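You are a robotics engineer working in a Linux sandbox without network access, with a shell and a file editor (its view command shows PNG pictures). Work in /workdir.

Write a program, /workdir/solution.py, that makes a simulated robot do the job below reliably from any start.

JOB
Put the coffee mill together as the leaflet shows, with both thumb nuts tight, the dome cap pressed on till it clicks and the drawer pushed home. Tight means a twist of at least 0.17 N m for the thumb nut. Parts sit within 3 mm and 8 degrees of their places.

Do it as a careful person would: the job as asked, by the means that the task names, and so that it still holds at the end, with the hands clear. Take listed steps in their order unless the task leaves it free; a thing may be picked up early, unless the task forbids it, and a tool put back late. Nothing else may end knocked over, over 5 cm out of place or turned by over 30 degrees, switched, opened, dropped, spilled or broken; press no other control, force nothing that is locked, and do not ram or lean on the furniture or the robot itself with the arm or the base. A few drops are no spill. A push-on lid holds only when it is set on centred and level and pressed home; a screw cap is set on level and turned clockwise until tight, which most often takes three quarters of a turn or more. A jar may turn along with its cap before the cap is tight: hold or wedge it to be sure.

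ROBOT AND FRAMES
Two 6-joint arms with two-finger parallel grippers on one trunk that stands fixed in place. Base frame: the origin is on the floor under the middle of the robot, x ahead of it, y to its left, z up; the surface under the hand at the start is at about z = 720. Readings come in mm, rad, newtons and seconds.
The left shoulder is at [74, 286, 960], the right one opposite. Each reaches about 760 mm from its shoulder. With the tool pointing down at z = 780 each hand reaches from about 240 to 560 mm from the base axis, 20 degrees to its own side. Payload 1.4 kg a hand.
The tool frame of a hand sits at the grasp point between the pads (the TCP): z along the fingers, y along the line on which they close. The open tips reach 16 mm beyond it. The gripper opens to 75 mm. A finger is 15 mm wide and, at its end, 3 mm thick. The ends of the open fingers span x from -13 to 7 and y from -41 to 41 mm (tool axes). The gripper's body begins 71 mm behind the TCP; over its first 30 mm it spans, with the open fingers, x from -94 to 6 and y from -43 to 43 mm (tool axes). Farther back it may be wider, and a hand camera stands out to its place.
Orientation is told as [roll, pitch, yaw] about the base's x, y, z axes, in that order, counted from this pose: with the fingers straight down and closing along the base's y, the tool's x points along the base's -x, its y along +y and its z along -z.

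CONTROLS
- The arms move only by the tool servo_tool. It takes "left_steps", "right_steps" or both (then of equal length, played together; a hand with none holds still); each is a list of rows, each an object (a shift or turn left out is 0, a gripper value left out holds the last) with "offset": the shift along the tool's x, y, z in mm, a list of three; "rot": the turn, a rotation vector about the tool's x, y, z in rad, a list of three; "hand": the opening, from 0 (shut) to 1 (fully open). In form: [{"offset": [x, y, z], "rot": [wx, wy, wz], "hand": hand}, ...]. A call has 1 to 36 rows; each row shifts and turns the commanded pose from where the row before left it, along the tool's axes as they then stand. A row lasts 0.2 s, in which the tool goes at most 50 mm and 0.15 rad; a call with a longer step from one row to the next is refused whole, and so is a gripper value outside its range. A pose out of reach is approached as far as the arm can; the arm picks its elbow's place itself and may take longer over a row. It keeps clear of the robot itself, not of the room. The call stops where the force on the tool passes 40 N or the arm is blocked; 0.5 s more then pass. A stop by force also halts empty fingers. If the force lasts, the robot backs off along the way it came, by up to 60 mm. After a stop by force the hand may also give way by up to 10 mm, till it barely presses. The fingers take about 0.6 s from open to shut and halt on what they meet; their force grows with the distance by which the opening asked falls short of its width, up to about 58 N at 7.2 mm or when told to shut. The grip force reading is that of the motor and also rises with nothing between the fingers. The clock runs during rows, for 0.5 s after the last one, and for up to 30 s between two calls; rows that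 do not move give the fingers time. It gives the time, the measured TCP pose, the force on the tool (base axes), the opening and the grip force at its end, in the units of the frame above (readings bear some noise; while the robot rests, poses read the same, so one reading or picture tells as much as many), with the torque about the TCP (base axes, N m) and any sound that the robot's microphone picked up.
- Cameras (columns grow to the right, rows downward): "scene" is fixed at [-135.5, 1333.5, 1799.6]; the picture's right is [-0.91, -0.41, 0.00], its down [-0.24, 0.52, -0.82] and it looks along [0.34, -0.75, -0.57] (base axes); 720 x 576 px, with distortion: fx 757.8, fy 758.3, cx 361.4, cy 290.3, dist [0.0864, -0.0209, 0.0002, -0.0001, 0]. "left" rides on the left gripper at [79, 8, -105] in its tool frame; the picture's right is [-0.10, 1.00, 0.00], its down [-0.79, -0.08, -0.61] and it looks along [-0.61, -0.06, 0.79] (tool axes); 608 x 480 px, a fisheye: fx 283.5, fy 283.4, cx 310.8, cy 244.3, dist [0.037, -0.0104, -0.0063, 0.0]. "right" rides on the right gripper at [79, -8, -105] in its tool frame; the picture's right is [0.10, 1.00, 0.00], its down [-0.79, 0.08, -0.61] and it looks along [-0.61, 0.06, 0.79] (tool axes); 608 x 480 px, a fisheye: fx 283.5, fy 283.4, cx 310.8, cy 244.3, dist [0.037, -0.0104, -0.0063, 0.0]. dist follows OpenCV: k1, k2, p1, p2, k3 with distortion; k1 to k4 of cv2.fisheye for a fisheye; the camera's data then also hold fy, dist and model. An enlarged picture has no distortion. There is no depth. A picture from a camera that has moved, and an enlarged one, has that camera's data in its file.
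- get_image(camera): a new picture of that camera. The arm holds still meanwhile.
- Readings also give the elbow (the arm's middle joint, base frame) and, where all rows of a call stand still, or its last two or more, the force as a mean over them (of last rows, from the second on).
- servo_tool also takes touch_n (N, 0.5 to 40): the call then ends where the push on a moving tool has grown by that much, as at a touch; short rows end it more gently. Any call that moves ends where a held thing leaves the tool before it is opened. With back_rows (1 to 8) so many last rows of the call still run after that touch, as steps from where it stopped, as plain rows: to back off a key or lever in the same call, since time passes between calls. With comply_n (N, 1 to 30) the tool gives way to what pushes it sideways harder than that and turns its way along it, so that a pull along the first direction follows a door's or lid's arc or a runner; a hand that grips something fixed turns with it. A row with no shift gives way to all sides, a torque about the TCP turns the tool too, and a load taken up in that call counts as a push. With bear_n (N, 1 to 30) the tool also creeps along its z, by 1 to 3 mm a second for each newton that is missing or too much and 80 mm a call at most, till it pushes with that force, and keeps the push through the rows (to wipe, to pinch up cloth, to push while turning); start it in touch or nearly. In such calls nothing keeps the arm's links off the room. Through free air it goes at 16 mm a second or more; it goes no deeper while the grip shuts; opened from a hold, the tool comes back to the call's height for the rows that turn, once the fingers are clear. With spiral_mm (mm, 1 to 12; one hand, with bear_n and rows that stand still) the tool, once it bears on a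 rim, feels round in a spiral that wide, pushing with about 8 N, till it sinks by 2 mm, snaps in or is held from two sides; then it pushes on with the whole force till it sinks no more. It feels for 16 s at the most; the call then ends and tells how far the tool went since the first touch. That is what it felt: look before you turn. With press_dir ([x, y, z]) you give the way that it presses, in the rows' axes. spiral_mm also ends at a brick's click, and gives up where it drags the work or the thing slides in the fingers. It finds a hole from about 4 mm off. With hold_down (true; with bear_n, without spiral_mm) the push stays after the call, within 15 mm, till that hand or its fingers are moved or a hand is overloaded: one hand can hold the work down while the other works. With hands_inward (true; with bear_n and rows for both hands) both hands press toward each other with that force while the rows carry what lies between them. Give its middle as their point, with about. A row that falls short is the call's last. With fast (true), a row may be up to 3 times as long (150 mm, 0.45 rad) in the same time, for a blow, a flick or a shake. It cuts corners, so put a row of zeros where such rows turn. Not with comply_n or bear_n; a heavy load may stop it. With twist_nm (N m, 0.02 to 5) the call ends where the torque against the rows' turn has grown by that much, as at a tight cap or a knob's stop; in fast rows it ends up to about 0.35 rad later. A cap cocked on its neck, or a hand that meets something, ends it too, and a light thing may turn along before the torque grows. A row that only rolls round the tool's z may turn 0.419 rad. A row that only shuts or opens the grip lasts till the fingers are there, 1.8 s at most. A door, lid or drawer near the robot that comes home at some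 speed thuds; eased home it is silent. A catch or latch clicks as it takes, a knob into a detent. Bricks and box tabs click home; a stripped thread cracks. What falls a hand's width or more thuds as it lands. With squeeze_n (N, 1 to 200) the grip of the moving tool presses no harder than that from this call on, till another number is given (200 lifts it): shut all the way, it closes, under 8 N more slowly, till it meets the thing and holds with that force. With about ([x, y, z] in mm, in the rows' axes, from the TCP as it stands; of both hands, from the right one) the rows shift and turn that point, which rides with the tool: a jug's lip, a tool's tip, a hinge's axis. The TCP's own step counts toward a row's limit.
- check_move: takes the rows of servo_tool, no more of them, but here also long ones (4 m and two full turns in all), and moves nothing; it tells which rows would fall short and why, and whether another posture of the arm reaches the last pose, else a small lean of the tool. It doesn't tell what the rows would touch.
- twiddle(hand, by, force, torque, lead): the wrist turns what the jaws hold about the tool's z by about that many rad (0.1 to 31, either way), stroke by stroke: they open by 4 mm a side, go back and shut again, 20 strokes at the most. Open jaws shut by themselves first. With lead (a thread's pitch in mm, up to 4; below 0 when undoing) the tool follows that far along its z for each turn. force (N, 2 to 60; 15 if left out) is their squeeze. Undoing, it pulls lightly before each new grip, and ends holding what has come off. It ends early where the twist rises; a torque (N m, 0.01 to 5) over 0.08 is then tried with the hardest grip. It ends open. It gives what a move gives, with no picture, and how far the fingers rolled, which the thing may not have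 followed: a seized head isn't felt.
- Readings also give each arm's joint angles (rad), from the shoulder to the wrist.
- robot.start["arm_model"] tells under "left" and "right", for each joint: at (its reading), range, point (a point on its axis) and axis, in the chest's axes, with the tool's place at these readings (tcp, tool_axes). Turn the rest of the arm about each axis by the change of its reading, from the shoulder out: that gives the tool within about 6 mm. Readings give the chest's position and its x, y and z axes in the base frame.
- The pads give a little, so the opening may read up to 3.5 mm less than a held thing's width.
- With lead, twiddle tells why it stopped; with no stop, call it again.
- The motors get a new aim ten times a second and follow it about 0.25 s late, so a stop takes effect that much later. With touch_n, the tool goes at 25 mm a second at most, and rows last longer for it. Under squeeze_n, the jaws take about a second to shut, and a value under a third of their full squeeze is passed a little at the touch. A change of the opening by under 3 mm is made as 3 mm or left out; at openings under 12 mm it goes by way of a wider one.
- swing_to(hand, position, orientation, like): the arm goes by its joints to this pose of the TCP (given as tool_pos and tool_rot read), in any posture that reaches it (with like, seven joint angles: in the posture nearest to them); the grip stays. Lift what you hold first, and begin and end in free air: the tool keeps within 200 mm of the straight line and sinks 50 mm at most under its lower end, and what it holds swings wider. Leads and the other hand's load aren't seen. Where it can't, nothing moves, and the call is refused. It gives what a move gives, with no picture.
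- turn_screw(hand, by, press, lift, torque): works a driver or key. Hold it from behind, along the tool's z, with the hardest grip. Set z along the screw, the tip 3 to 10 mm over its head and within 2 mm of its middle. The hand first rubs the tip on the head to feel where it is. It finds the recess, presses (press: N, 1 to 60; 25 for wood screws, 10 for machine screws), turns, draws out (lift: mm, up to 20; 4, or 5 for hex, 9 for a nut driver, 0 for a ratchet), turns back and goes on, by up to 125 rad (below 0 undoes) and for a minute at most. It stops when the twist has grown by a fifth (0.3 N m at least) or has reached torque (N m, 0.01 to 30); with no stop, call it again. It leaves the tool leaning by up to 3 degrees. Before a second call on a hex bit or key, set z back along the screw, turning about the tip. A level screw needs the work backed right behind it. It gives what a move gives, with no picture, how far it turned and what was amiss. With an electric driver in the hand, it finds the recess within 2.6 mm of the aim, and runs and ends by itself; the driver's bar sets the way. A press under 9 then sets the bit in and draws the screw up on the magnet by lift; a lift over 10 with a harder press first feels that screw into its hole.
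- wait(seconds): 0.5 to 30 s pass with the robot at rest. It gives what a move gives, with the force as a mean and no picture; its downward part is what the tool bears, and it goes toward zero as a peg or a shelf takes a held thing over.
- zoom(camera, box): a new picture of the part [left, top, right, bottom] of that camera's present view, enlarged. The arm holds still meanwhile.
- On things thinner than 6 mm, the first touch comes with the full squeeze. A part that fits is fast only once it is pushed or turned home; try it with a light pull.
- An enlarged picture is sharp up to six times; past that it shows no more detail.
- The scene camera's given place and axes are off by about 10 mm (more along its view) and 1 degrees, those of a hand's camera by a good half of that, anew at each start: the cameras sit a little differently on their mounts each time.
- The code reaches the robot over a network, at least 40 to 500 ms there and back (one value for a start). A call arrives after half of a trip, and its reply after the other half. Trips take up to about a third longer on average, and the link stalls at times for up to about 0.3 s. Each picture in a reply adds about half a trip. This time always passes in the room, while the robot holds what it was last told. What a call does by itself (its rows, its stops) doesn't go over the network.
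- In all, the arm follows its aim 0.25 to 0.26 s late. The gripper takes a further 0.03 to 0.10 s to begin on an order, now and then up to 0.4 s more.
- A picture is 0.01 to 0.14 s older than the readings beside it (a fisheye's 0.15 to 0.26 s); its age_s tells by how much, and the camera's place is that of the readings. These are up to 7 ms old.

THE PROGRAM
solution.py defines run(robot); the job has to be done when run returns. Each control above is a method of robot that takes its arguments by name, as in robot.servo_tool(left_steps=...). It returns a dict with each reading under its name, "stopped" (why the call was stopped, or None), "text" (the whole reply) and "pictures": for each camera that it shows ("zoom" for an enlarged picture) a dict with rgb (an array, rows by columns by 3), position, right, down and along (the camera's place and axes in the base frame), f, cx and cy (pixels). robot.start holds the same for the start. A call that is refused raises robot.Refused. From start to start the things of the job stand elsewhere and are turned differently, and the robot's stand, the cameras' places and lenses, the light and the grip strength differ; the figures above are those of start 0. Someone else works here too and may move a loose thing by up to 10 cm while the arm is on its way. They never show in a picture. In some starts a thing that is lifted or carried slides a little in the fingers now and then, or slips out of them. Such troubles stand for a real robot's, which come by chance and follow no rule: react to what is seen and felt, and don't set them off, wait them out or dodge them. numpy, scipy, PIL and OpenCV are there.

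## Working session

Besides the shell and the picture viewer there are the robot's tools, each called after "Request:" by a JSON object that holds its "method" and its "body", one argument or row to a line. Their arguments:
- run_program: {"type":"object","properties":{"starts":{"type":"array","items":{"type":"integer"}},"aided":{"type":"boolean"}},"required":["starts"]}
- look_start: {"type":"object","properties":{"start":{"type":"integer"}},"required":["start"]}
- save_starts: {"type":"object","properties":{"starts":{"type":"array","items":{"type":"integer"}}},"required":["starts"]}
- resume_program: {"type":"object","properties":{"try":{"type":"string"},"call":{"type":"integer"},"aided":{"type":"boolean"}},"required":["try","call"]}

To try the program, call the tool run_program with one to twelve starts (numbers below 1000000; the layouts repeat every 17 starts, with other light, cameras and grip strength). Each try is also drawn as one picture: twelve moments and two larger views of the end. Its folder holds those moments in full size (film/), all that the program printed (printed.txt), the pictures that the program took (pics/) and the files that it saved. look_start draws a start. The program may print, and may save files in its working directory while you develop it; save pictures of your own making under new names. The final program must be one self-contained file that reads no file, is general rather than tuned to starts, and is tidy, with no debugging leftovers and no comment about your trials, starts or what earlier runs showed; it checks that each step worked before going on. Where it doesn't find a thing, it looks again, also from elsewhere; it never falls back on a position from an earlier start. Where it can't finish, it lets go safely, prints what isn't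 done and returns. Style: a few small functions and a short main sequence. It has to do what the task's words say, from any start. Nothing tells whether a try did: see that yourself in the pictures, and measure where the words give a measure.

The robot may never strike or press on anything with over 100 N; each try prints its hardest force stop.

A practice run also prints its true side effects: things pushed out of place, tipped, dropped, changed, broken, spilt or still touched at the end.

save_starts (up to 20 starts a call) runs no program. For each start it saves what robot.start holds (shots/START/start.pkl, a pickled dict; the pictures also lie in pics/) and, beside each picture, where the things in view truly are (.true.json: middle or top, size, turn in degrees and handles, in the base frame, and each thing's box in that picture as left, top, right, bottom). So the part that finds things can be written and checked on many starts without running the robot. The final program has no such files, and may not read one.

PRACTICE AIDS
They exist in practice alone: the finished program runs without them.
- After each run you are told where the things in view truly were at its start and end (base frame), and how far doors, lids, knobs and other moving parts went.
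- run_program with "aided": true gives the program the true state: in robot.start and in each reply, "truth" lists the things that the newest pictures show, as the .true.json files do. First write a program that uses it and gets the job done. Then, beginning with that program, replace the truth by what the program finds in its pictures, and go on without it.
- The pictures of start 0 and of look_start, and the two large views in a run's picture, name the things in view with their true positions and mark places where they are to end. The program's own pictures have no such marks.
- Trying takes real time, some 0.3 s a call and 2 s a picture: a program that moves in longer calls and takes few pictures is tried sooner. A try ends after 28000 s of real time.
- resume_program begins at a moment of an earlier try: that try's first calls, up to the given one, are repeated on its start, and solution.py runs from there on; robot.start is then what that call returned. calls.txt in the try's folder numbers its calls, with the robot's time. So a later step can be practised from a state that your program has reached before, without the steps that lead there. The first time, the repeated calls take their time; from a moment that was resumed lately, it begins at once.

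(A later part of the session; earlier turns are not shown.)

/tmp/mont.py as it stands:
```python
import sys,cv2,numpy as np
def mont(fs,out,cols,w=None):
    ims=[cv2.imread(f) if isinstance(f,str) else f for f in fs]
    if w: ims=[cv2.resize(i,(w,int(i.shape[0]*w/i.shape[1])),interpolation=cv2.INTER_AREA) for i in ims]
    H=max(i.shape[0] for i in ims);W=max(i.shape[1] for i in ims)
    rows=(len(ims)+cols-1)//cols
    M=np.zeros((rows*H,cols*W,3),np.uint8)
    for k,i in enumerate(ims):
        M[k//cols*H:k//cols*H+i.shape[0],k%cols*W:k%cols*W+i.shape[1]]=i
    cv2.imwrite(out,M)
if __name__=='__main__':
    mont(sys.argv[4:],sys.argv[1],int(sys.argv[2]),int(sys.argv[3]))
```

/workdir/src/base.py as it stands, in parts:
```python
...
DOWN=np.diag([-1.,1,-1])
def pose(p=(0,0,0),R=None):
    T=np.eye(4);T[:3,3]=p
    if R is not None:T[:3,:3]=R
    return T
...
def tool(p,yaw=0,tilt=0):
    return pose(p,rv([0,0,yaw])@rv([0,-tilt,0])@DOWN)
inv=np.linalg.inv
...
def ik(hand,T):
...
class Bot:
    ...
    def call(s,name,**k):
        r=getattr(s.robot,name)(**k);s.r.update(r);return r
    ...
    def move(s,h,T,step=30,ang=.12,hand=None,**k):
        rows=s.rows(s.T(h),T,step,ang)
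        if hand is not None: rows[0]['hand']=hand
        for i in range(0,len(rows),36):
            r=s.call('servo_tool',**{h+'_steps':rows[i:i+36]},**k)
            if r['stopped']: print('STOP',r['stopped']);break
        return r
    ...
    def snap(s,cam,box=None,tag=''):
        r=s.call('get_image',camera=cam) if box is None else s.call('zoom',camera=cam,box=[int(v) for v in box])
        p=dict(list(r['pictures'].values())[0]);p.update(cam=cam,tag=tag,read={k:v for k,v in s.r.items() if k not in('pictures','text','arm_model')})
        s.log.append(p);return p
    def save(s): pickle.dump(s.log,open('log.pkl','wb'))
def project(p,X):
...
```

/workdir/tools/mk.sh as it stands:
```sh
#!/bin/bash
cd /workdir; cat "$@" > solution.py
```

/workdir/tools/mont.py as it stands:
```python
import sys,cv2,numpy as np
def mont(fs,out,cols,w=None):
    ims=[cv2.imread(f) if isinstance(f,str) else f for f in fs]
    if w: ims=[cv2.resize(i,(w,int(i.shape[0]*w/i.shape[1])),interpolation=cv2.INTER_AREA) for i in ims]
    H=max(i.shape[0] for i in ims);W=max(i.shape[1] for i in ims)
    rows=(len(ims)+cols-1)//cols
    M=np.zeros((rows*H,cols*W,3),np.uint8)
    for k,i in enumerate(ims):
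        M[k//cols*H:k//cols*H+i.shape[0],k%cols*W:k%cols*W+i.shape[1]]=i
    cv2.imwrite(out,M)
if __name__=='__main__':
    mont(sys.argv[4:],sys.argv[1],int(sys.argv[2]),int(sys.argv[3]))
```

Request:
{"method": "run_program", "body": {
  "starts": [2],
  "aided": true
}}

```text
start 2: the program ran to its end; ended at 39 s after 36 calls; force stops 0; side effects: none; picture: runs/004_start2/film.png
truly, at the start (base frame, mm): brass bush middle [434.0, -24.0, 737.0], turned -85.0 degrees; ring burr middle [475.0, -334.0, 742.0], turned -175.0 degrees; burr spindle middle [531.0, -160.0, 777.0], turned -127.0 degrees; bean hopper middle [465.0, 198.0, 758.0], turned -90.0 degrees; notched collar middle [388.0, -323.0, 733.0], turned 50.0 degrees; mill crank middle [439.0, -195.0, 747.0], turned 64.0 degrees; grounds drawer middle [513.0, 393.0, 754.0], turned 160.0 degrees; thumb nut middle [379.0, -173.0, 729.0], turned 170.0 degrees; thumb nut middle [545.0, -99.0, 739.0], turned 42.0 degrees; dome cap middle [547.0, -214.0, 740.0], turned -117.0 degrees; coffee mill case middle [535.0, 35.0, 777.0], turned -90.0 degrees; mill board middle [500.0, 35.0, 726.0], turned -90.0 degrees; teal gym shorts middle [609.0, -474.0, 754.0], its own corners (two of the hem, then the upper outer ends) [[563.0, -464.0, 721.0], [572.0, -593.0, 721.0], [676.0, -593.0, 725.0], [702.0, -444.0, 722.0]], the middle of its top edge [629.0, -550.0, 721.0], 18% lying open
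truly, at the end (base frame, mm): brass bush middle [434.0, -24.0, 737.0], turned -85.0 degrees; ring burr middle [475.0, -334.0, 742.0], turned -175.0 degrees; burr spindle middle [531.0, -160.0, 777.0], turned -127.0 degrees; bean hopper middle [465.0, 198.0, 758.0], turned -90.0 degrees; notched collar middle [388.0, -323.0, 733.0], turned 50.0 degrees; mill crank middle [439.0, -195.0, 747.0], turned 64.0 degrees; grounds drawer middle [513.0, 393.0, 754.0], turned 160.0 degrees; thumb nut middle [379.0, -173.0, 729.0], turned 170.0 degrees; thumb nut middle [545.0, -99.0, 739.0], turned 42.0 degrees; dome cap middle [547.0, -214.0, 740.0], turned -117.0 degrees; coffee mill case middle [535.0, 35.0, 777.0], turned -90.0 degrees; mill board middle [500.0, 35.0, 726.0], turned -90.0 degrees
[0.515, 0.689, 0.0, 1.213, 1.237, 1.567, 0.517] (array([0.51599208, 0.68807664, 1.21334411, 1.2381983 , 1.56731711,
       0.51599552]), np.float64(456.38737267213673))
[0.578, 0.75, 0.0, 1.114, 1.278, 1.573, -0.016] (array([ 0.57828763,  0.74784935,  1.11470518,  1.27900871,  1.57279611,
       -0.0147124 ]), np.float64(467.73009666515196))
[0.469, 0.567, 0.0, 1.424, 1.164, 1.574, 1.456] (array([0.47120667, 0.56685891, 1.42222824, 1.16618868, 1.57437004,
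       1.45724512]), np.float64(428.7439585147323))
[0.468, 0.552, 0.0, 1.436, 1.154, 1.571, 1.47] (array([0.46790072, 0.5517074 , 1.43571147, 1.15417378, 1.57079633,
       1.46990072]), np.float64(426.79571592371803))
[0.569, 0.199, 0.0, 2.002, 0.339, 1.559, -0.019] (array([ 0.56909008,  0.19631726,  2.00476541,  0.33859471,  1.55982304,
       -0.01888307]), np.float64(328.13646790518635))
[0.646, 0.658, 0.0, 1.255, 1.208, 1.56, -0.754] (array([ 0.64521799,  0.65463891,  1.25814782,  1.20727672,  1.56009574,
       -0.75658631]), np.float64(450.86727271337446))
[0.709, 0.398, 0.0, 1.695, 0.822, 2.129, 1.136] (array([0.70961162, 0.39644237, 1.69721214, 0.82106383, 2.13031198,
       1.13711546]), np.float64(385.2918695883855))
```

```bash
cd /workdir; ls runs/004_start2; P=runs/004_start2/pics; F=($(ls $P/*zoom.png)); python3 tools/mont.py v/a.png 3 600 ${F[@]:0:9};  python3 tools/mont.py v/b.png 3 600 ${F[@]:9:12}
```

```text
calls.txt
film
film.png
log.pkl
pics
printed.txt
solution.py
```

View /workdir/v/a.png

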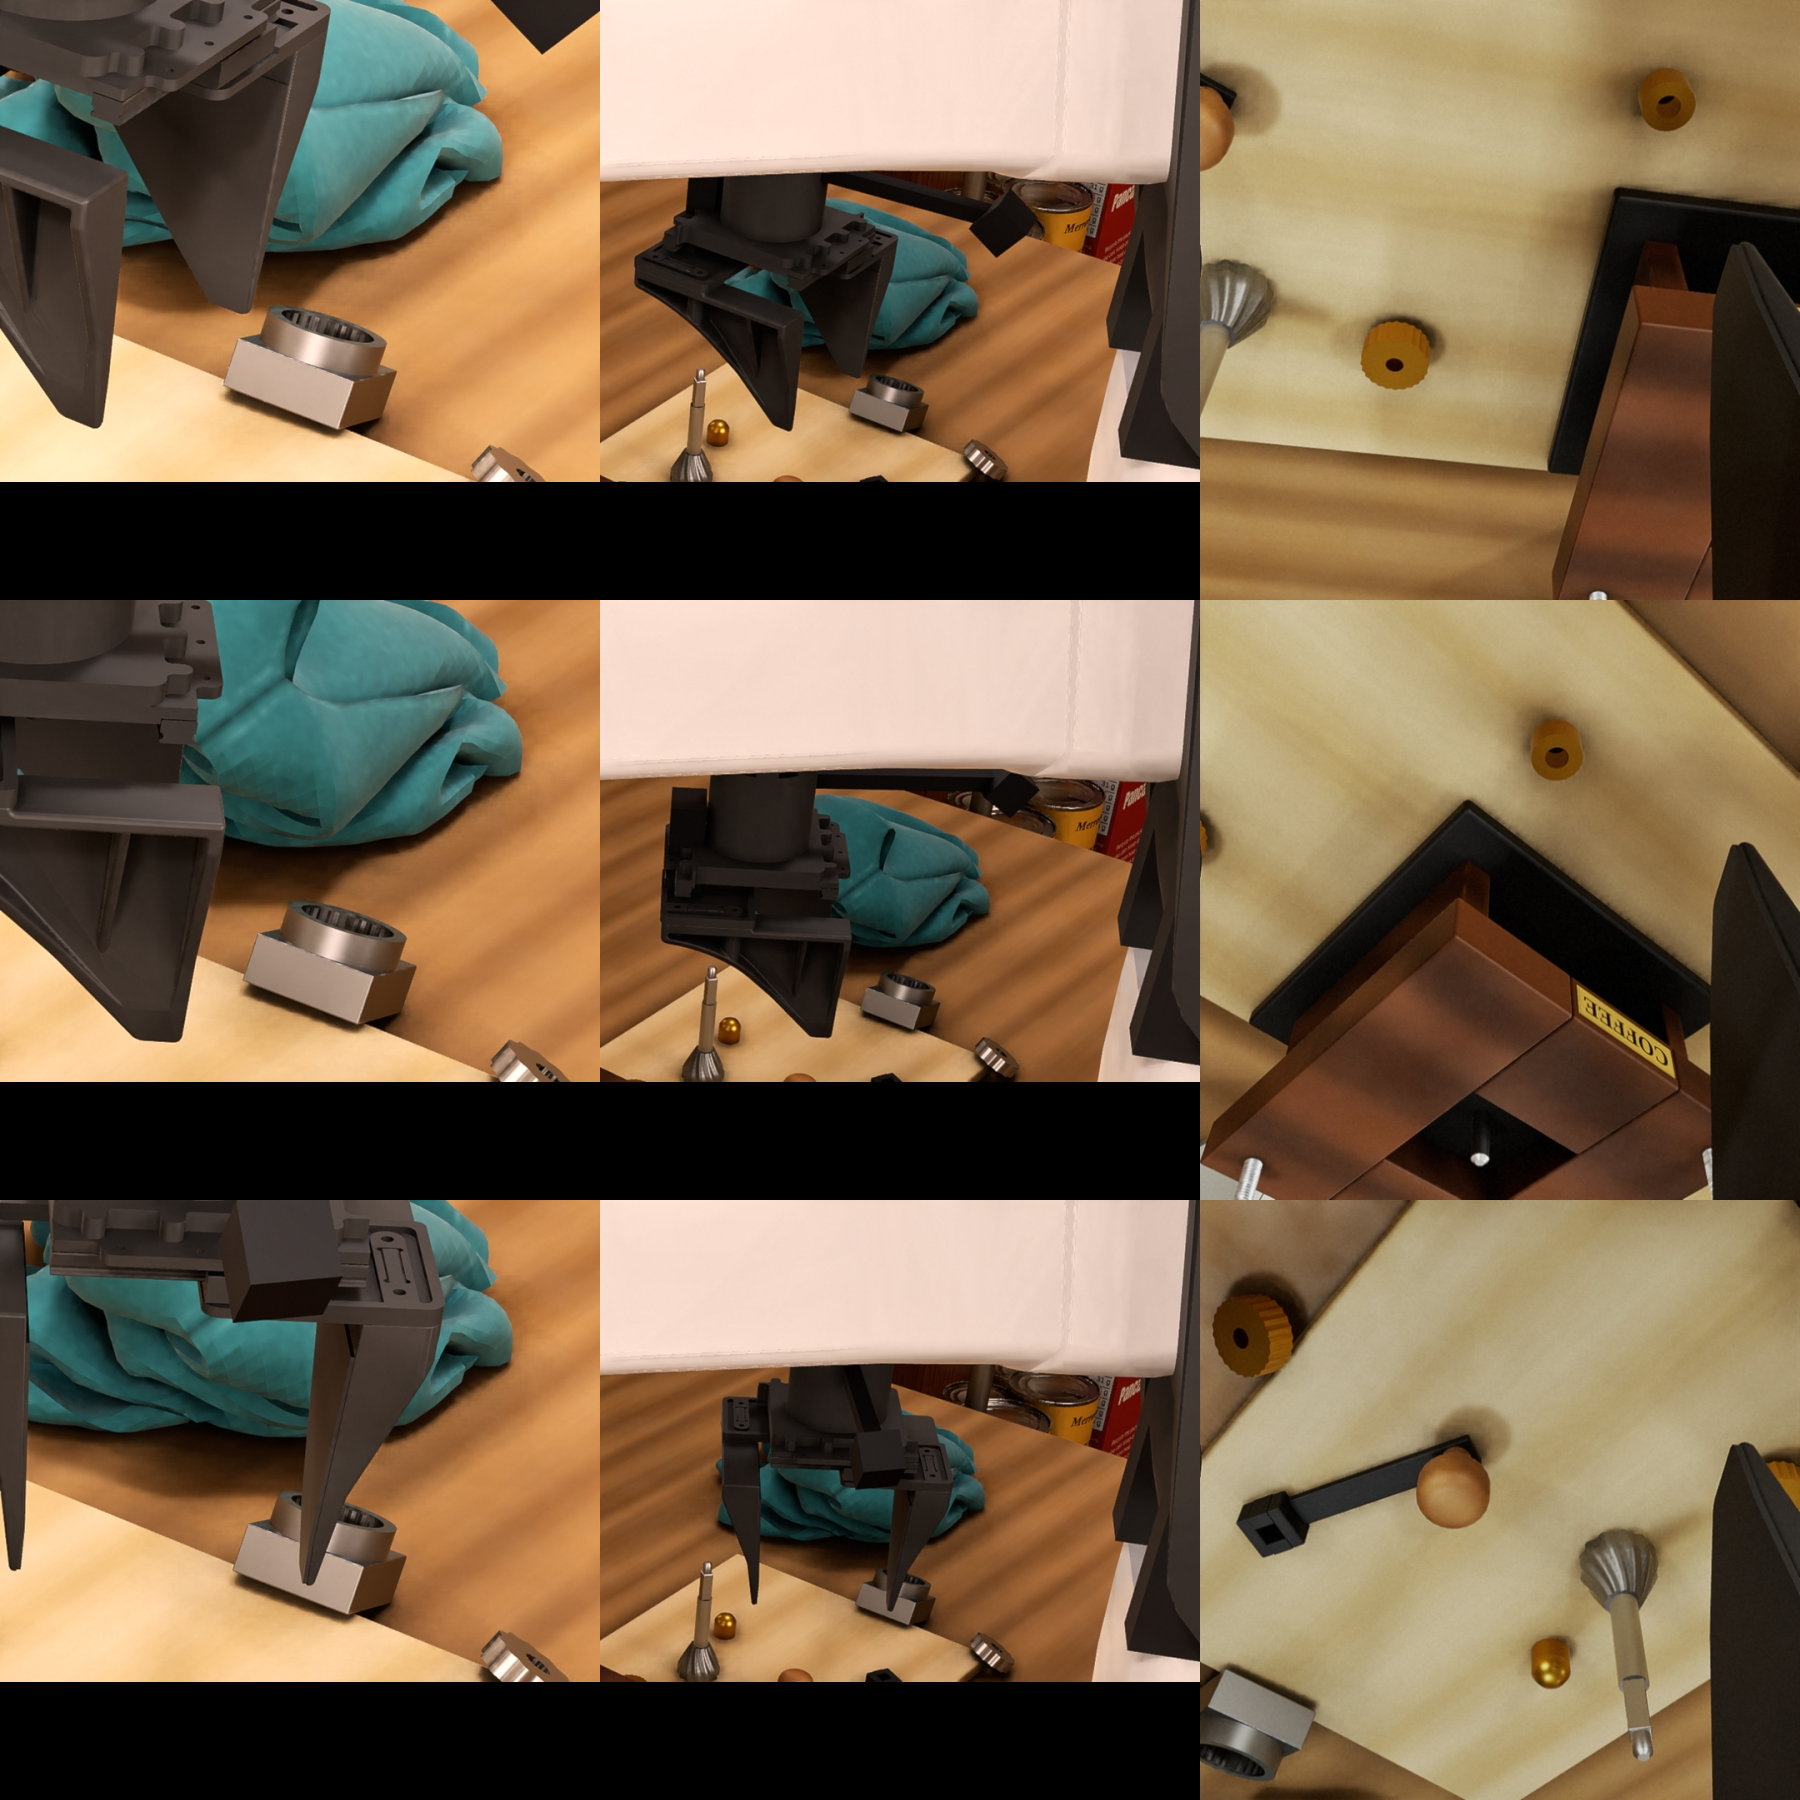

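View /workdir/v/b.png

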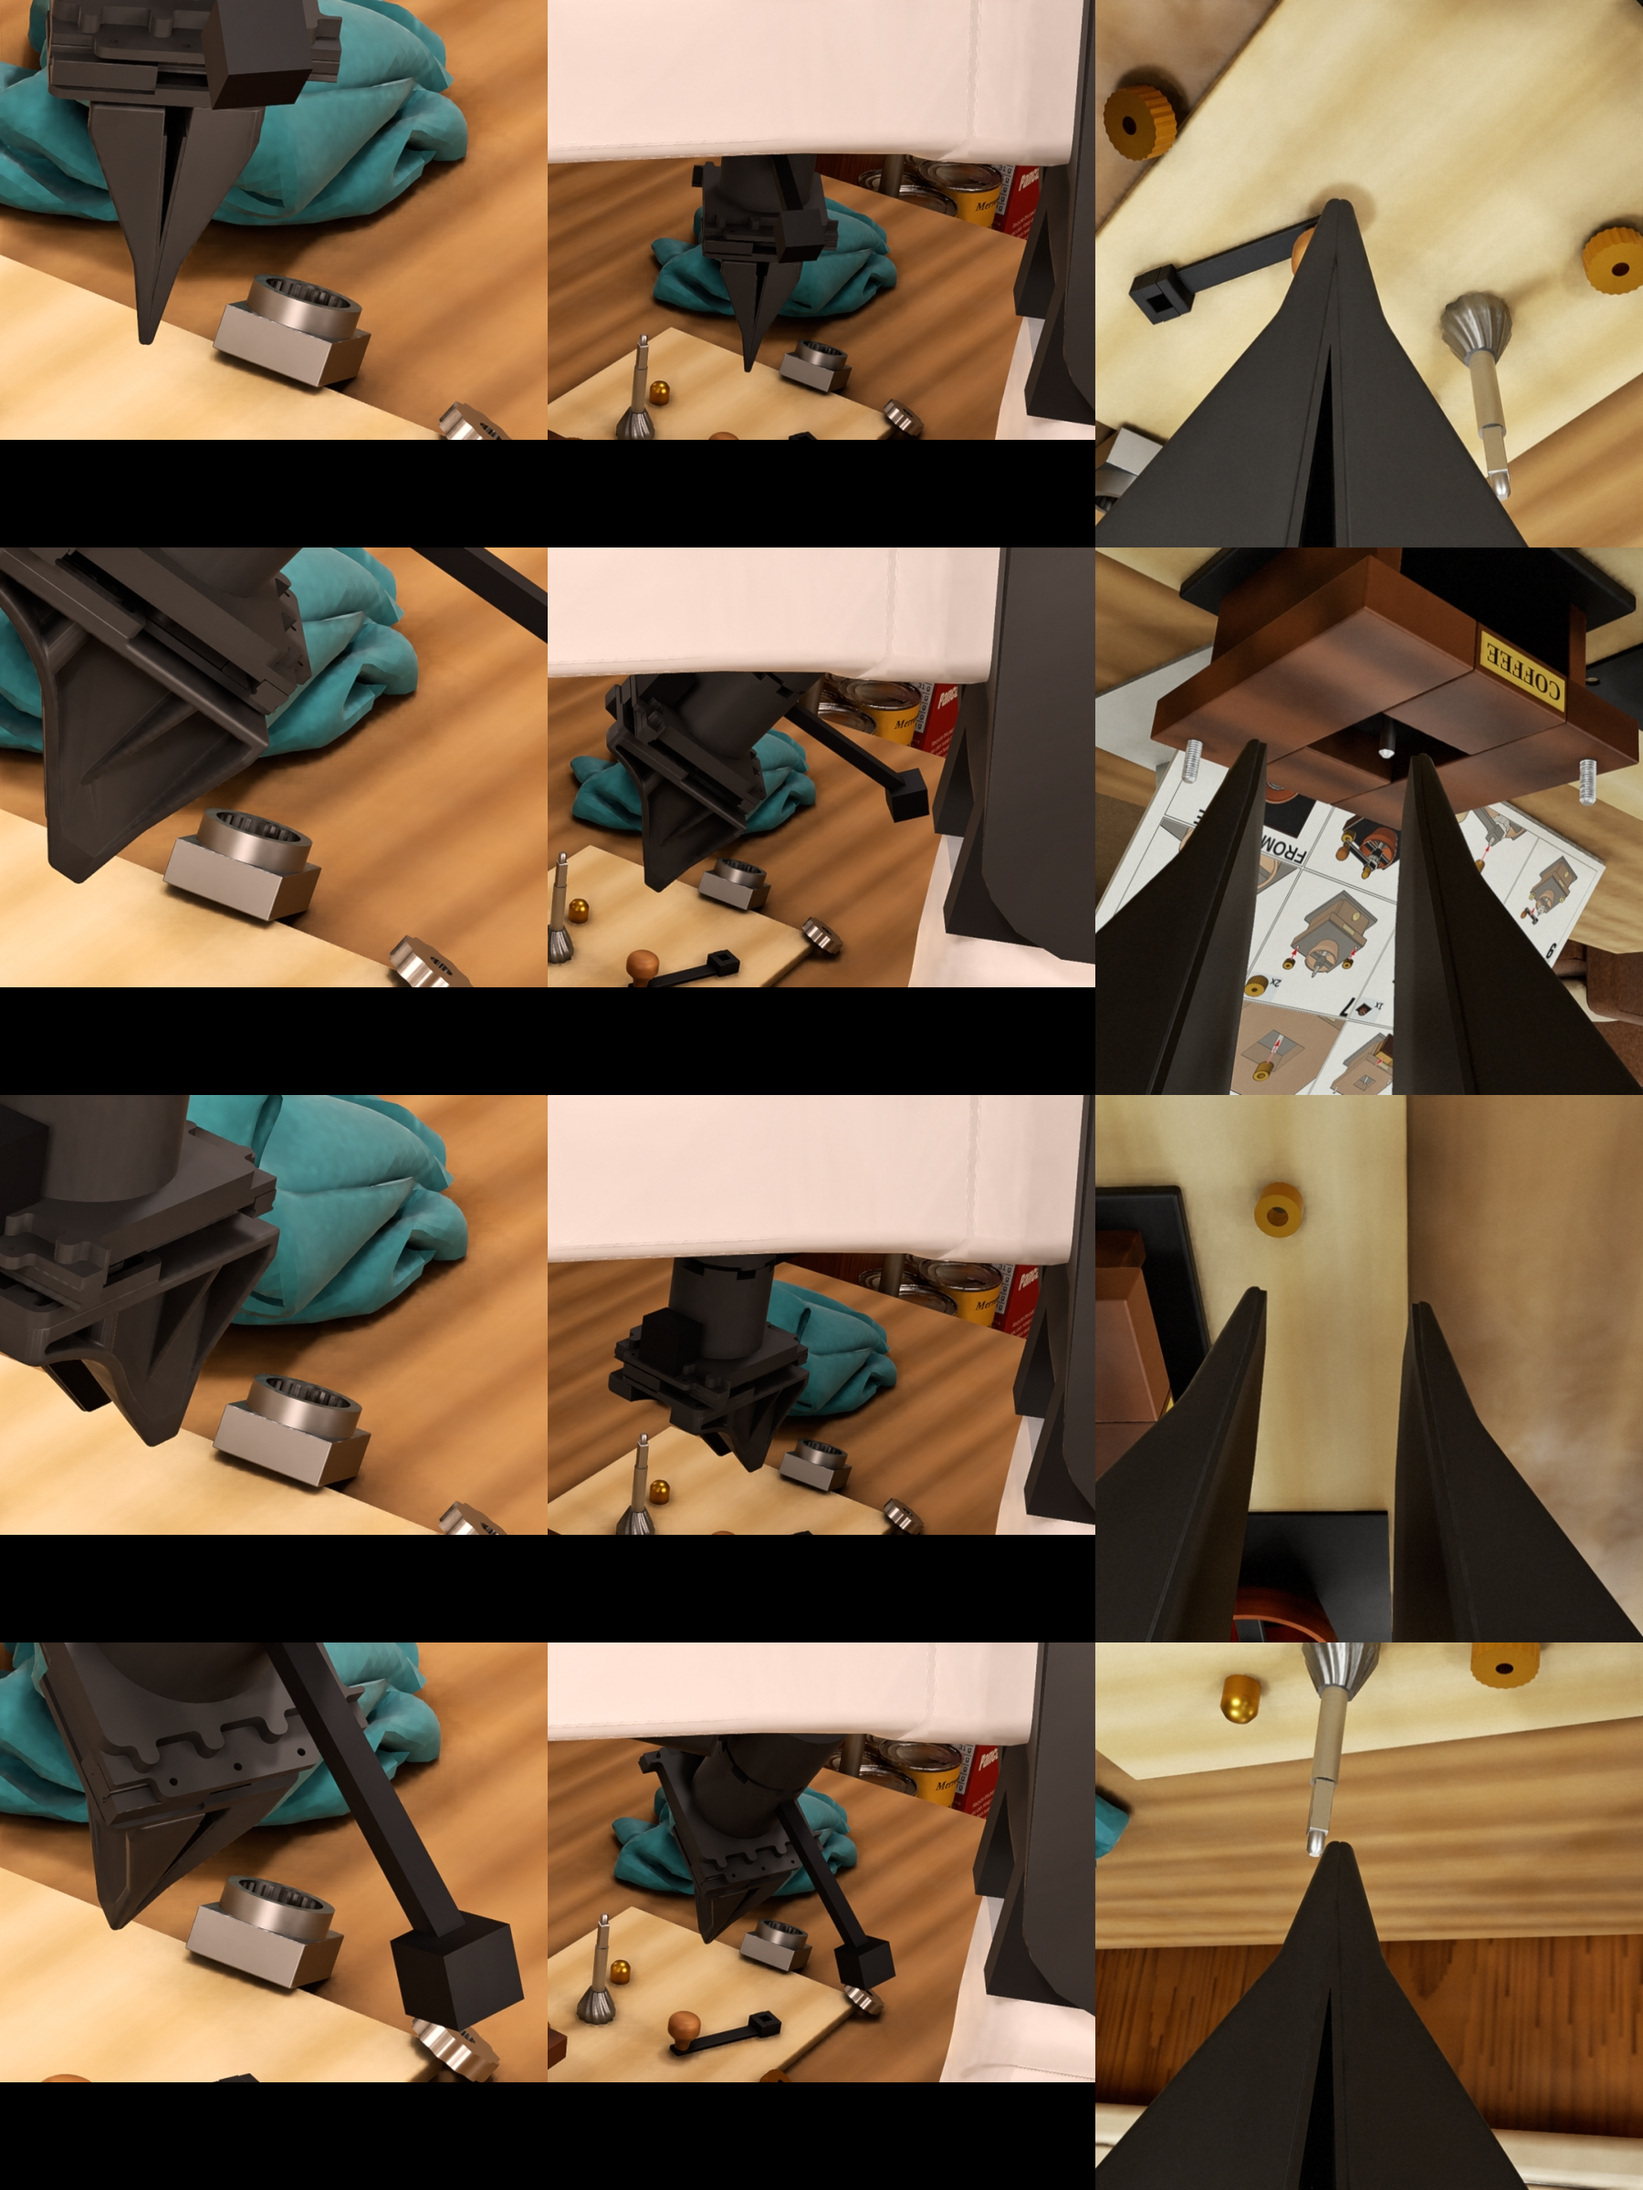

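```bash
cd /workdir
cat > src/x2.py <<'E'
def boxfor(p,X,r):
    P=np.array([X+r*np.array(d) for d in np.r_[np.eye(3),-np.eye(3)]]);u=project(p,P);c=project(p,X)[0]
    w=np.abs(u-c).max()
    H,W=p['rgb'].shape[:2]
    return [max(0,c[0]-w),max(0,c[1]-w),min(W,c[0]+w),min(H,c[1]+w)]
def handcam(b,h):
    p=dict(b.robot.start['pictures'][h]);s=b.robot.start
    T0=pose(s[h+'_tool_pos'],Rot.from_euler('xyz',s[h+'_tool_rot']).as_matrix()@DOWN);D=b.T(h)@inv(T0)
    p['position']=D[:3,:3]@p['position']+D[:3,3]
    for k in('right','down','along'):p[k]=D[:3,:3]@p[k]
    return p
def az(h,p): return np.arctan2(p[1]+(300 if h=='right' else -300),p[0]-60)
def run(robot):
    b=Bot(robot);sc=robot.start['pictures']['scene']
    seen={}
    def note():
        for t in b.r.get('truth',[]):
            if 'yaw' in t: seen[(t['name'],tuple(t['centre']))]=t
    note()
    b.move('left',tool([330,520,1050],0.6,0.3));b.move('right',tool([330,-520,1050],-0.6,0.3))
    for c in('scene','left','right'): b.snap(c,tag='over');note()
    for (n,c),t in list(seen.items()):
        if 'board' in n: continue
        try: b.snap('scene',boxfor(sc,np.array(c),np.linalg.norm(t['size'])*.5+4),tag=n)
        except Exception as e: print(n,e)
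    for h in ('right','left'):
        for (n,c),t in list(seen.items()):
            if 'board' in n or (('drawer' in n or 'hopper' in n)!=(h=='left') and 'case' not in n): continue
            c=np.array(c)
            for dy,tilt,up in ((0,.55,70),(.5,.3,90)) if 'case' not in n else ((0,.7,110),(.4,.6,130),(-.4,.6,130)):
                y=az(h,c)+dy;z=max(t['foot_top_z'][1]+up-30,860 if h=='right' else 850) if 'case' not in n else c[2]+up
                for back in range(-20,200,10):
                    T=tool([c[0]-back*np.cos(y),c[1]-back*np.sin(y),z],y,tilt)
                    if ik(h,T)[1]<503:break
                b.move(h,T);b.call('wait',seconds=.5)
                try: b.snap(h,boxfor(handcam(b,h),c,np.linalg.norm(t['size'])*.5+14),tag=n)
                except Exception as e: print(n,e)
                if dy==0 or 'case' in n: b.snap(h,tag='wide')
        b.move(h,tool([330,520 if h=='left' else -520,1050],0,0.3))
    for p in b.log:p['seen']=seen
    b.save()
E
tools/mk.sh src/base.py src/x2.py
```

```text
(no output)
```

Request:
{"method": "run_program", "body": {
  "starts": [0,3,8,14],
  "aided": true
}}

```text
start 0: the program ran to its end; ended at 124 s after 112 calls; force stops 0; side effects: none; picture: runs/005_start0/film.png
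truly, at the start (base frame, mm): brass bush middle [350.0, -19.0, 725.0], turned 41.0 degrees; ring burr middle [621.0, -308.0, 743.0], turned -40.0 degrees; burr spindle middle [305.0, -208.0, 737.0], turned -100.0 degrees; bean hopper middle [421.0, 147.0, 758.0], turned -101.0 degrees; notched collar middle [422.0, -378.0, 732.0], turned -152.0 degrees; mill crank middle [316.0, -240.0, 735.0], turned -77.0 degrees; grounds drawer middle [402.0, 364.0, 751.0], turned 22.0 degrees; thumb nut middle [543.0, -114.0, 739.0], turned -180.0 degrees; thumb nut middle [517.0, -252.0, 739.0], turned 61.0 degrees; dome cap middle [572.0, -164.0, 740.0], turned -60.0 degrees; coffee mill case middle [535.0, -15.0, 777.0], turned -90.0 degrees; mill board middle [500.0, -15.0, 726.0], turned -90.0 degrees
truly, at the end (base frame, mm): brass bush middle [350.0, -19.0, 725.0], turned 41.0 degrees; ring burr middle [621.0, -308.0, 743.0], turned -40.0 degrees; burr spindle middle [305.0, -208.0, 737.0], turned -100.0 degrees; bean hopper middle [421.0, 147.0, 758.0], turned -101.0 degrees; notched collar middle [422.0, -378.0, 732.0], turned -152.0 degrees; mill crank middle [316.0, -240.0, 735.0], turned -77.0 degrees; grounds drawer middle [402.0, 364.0, 751.0], turned 22.0 degrees; thumb nut middle [543.0, -114.0, 739.0], turned -180.0 degrees; thumb nut middle [517.0, -252.0, 739.0], turned 61.0 degrees; dome cap middle [572.0, -164.0, 740.0], turned -60.0 degrees; teal gym shorts middle [609.0, -524.0, 754.0], its own corners (two of the hem, then the upper outer ends) [[563.0, -514.0, 721.0], [572.0, -643.0, 721.0], [676.0, -643.0, 725.0], [702.0, -494.0, 722.0]], the middle of its top edge [629.0, -600.0, 721.0], 18% lying open

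start 3: the program ran to its end; ended at 133 s after 112 calls; force stops 0; side effects: none; picture: runs/005_start3/film.png
truly, at the start (base frame, mm): brass bush middle [441.0, -89.0, 737.0], turned -54.0 degrees; ring burr middle [570.0, -383.0, 742.0], turned -18.0 degrees; burr spindle middle [550.0, -149.0, 777.0], turned -99.0 degrees; bean hopper middle [515.0, 148.0, 758.0], turned -90.0 degrees; notched collar middle [460.0, -446.0, 724.0], turned -7.0 degrees; mill crank middle [422.0, -237.0, 732.0], turned -87.0 degrees; grounds drawer middle [467.0, 376.0, 749.0], turned 155.0 degrees; thumb nut middle [500.0, -271.0, 739.0], turned 4.0 degrees; thumb nut middle [386.0, -191.0, 727.0], turned -59.0 degrees; dome cap middle [479.0, -198.0, 740.0], turned 102.0 degrees; mill board middle [550.0, -15.0, 726.0], turned -90.0 degrees; coffee mill case middle [585.0, -15.0, 777.0], turned -90.0 degrees
truly, at the end (base frame, mm): brass bush middle [441.0, -89.0, 737.0], turned -54.0 degrees; ring burr middle [570.0, -383.0, 742.0], turned -18.0 degrees; burr spindle middle [550.0, -149.0, 777.0], turned -99.0 degrees; bean hopper middle [515.0, 148.0, 758.0], turned -90.0 degrees; notched collar middle [460.0, -446.0, 724.0], turned -7.0 degrees; mill crank middle [422.0, -237.0, 732.0], turned -87.0 degrees; grounds drawer middle [467.0, 376.0, 749.0], turned 155.0 degrees; thumb nut middle [500.0, -271.0, 739.0], turned 4.0 degrees; thumb nut middle [386.0, -191.0, 727.0], turned -59.0 degrees; dome cap middle [479.0, -198.0, 740.0], turned 102.0 degrees

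start 8: the program ran to its end; ended at 128 s after 112 calls; force stops 0; side effects: none; picture: runs/005_start8/film.png
truly, at the start (base frame, mm): brass bush middle [424.0, -104.0, 728.0], turned 86.0 degrees; ring burr middle [643.0, -355.0, 746.0], turned 12.0 degrees; burr spindle middle [615.0, -203.0, 777.0], turned -79.0 degrees; bean hopper middle [515.0, 98.0, 758.0], turned -90.0 degrees; notched collar middle [366.0, -411.0, 724.0], turned -132.0 degrees; mill crank middle [378.0, -285.0, 735.0], turned -105.0 degrees; grounds drawer middle [421.0, 264.0, 752.0], turned 118.0 degrees; thumb nut middle [465.0, -239.0, 739.0], turned -17.0 degrees; thumb nut middle [560.0, -200.0, 739.0], turned -135.0 degrees; dome cap middle [477.0, -312.0, 740.0], turned -82.0 degrees; coffee mill case middle [585.0, -65.0, 777.0], turned -90.0 degrees; mill board middle [550.0, -65.0, 726.0], turned -90.0 degrees
truly, at the end (base frame, mm): brass bush middle [424.0, -104.0, 728.0], turned 86.0 degrees; ring burr middle [643.0, -355.0, 746.0], turned 12.0 degrees; burr spindle middle [615.0, -203.0, 777.0], turned -79.0 degrees; bean hopper middle [515.0, 98.0, 758.0], turned -90.0 degrees; notched collar middle [366.0, -411.0, 724.0], turned -132.0 degrees; mill crank middle [378.0, -285.0, 735.0], turned -105.0 degrees; grounds drawer middle [421.0, 264.0, 752.0], turned 118.0 degrees; thumb nut middle [465.0, -239.0, 739.0], turned -17.0 degrees; thumb nut middle [560.0, -200.0, 739.0], turned -135.0 degrees; dome cap middle [477.0, -312.0, 740.0], turned -82.0 degrees

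start 14: the program ran to its end; ended at 154 s after 112 calls; force stops 0; side effects: none; picture: runs/005_start14/film.png
truly, at the start (base frame, mm): brass bush middle [451.0, -59.0, 737.0], turned 77.0 degrees; ring burr middle [608.0, -274.0, 746.0], turned 164.0 degrees; burr spindle middle [502.0, -172.0, 777.0], turned 20.0 degrees; bean hopper middle [515.0, 198.0, 758.0], turned -90.0 degrees; notched collar middle [368.0, -348.0, 724.0], turned -55.0 degrees; mill crank middle [395.0, -232.0, 735.0], turned 45.0 degrees; grounds drawer middle [446.0, 419.0, 751.0], turned 44.0 degrees; thumb nut middle [425.0, -115.0, 727.0], turned -80.0 degrees; thumb nut middle [614.0, -160.0, 739.0], turned -123.0 degrees; dome cap middle [569.0, -179.0, 740.0], turned -41.0 degrees; mill board middle [550.0, 35.0, 726.0], turned -90.0 degrees; coffee mill case middle [585.0, 35.0, 777.0], turned -90.0 degrees
truly, at the end (base frame, mm): brass bush middle [451.0, -59.0, 737.0], turned 77.0 degrees; ring burr middle [608.0, -274.0, 746.0], turned 164.0 degrees; burr spindle middle [502.0, -172.0, 777.0], turned 20.0 degrees; bean hopper middle [515.0, 198.0, 758.0], turned -90.0 degrees; notched collar middle [368.0, -348.0, 724.0], turned -55.0 degrees; mill crank middle [395.0, -232.0, 735.0], turned 45.0 degrees; grounds drawer middle [446.0, 419.0, 751.0], turned 44.0 degrees; thumb nut middle [425.0, -115.0, 727.0], turned -80.0 degrees; thumb nut middle [614.0, -160.0, 739.0], turned -123.0 degrees; dome cap middle [569.0, -179.0, 740.0], turned -41.0 degrees; teal gym shorts middle [659.0, -474.0, 754.0], its own corners (two of the hem, then the upper outer ends) [[613.0, -464.0, 721.0], [622.0, -593.0, 721.0], [726.0, -593.0, 725.0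], [752.0, -444.0, 722.0]], the middle of its top edge [679.0, -550.0, 721.0], 18% lying open
```

```bash
cd /workdir; cat runs/005*/printed.txt; cat > tools/sheet.py <<'E'
import sys,pickle,cv2,numpy as np
sys.path.insert(0,'/workdir/tools');from mont import mont
def sheet(items,out,cols,w):
    ims=[]
    for lab,rgb in items:
        im=cv2.resize(np.ascontiguousarray(rgb[...,::-1]),(w,int(rgb.shape[0]*w/rgb.shape[1])),interpolation=cv2.INTER_AREA)
        cv2.putText(im,str(lab),(3,14),0,.45,(0,255,0),1);ims.append(im)
    mont(ims,out,cols)
if __name__=='__main__':
    pat,cols,w=sys.argv[1].split(','),int(sys.argv[2]),int(sys.argv[3]);it=[]
    for d in sys.argv[4:]:
        for i,p in enumerate(pickle.load(open(d+'/log.pkl','rb'))):
            if any(q in p['cam']+':'+p['tag'] for q in pat): it.append((f"{d.split('start')[-1]}/{i} {p['tag']}",p['rgb']))
    sheet(it,'/workdir/v/a.png',cols,w)
E
python3 tools/sheet.py right:b,right:r,right:n,right:m,right:t,right:d,right:c,left:b,left:g 6 300 runs/005_start3
```

```text
(no output)
```

View /workdir/v/a.png

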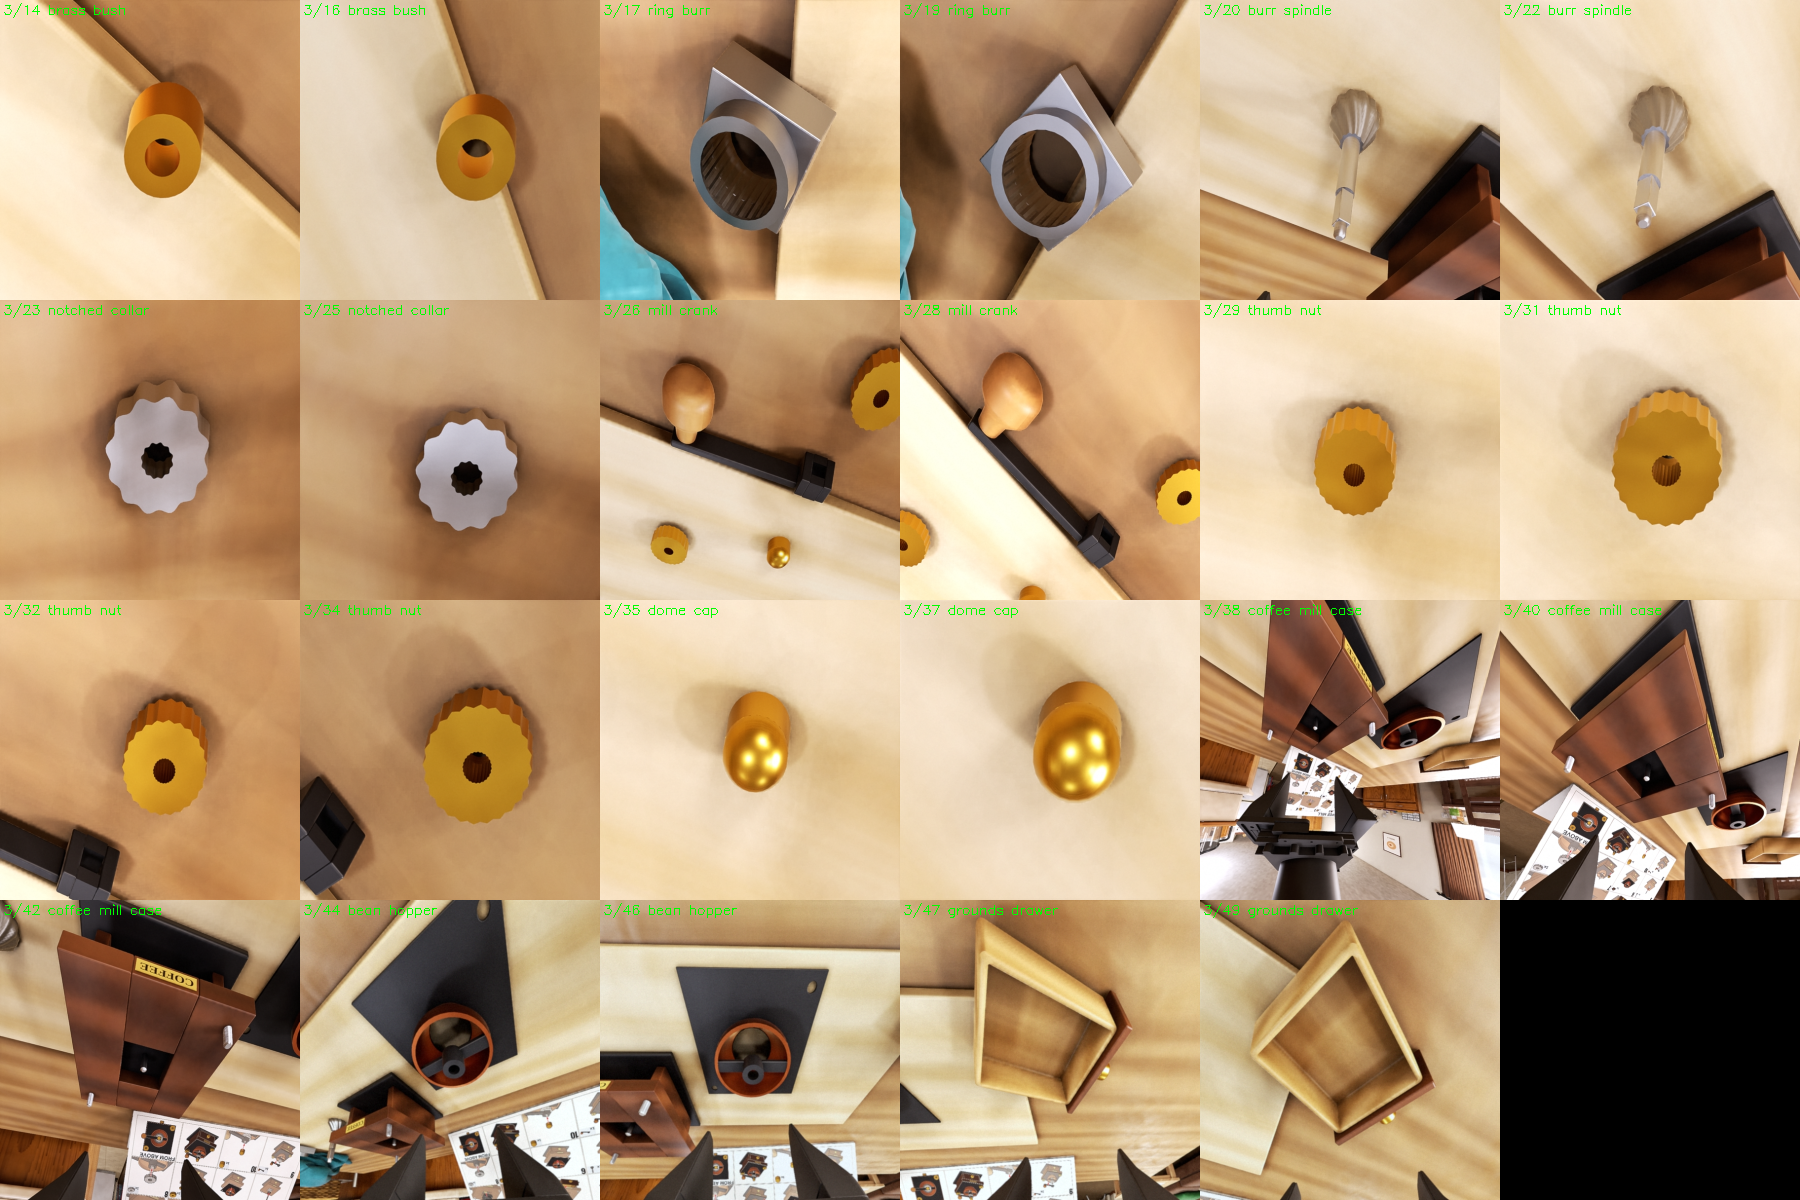

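```bash
cd /workdir; python3 tools/sheet.py scene:b,scene:r,scene:n,scene:m,scene:t,scene:d,scene:c,scene:g 5 380 runs/005_start14 runs/005_start8
```

```text
(no output)
```

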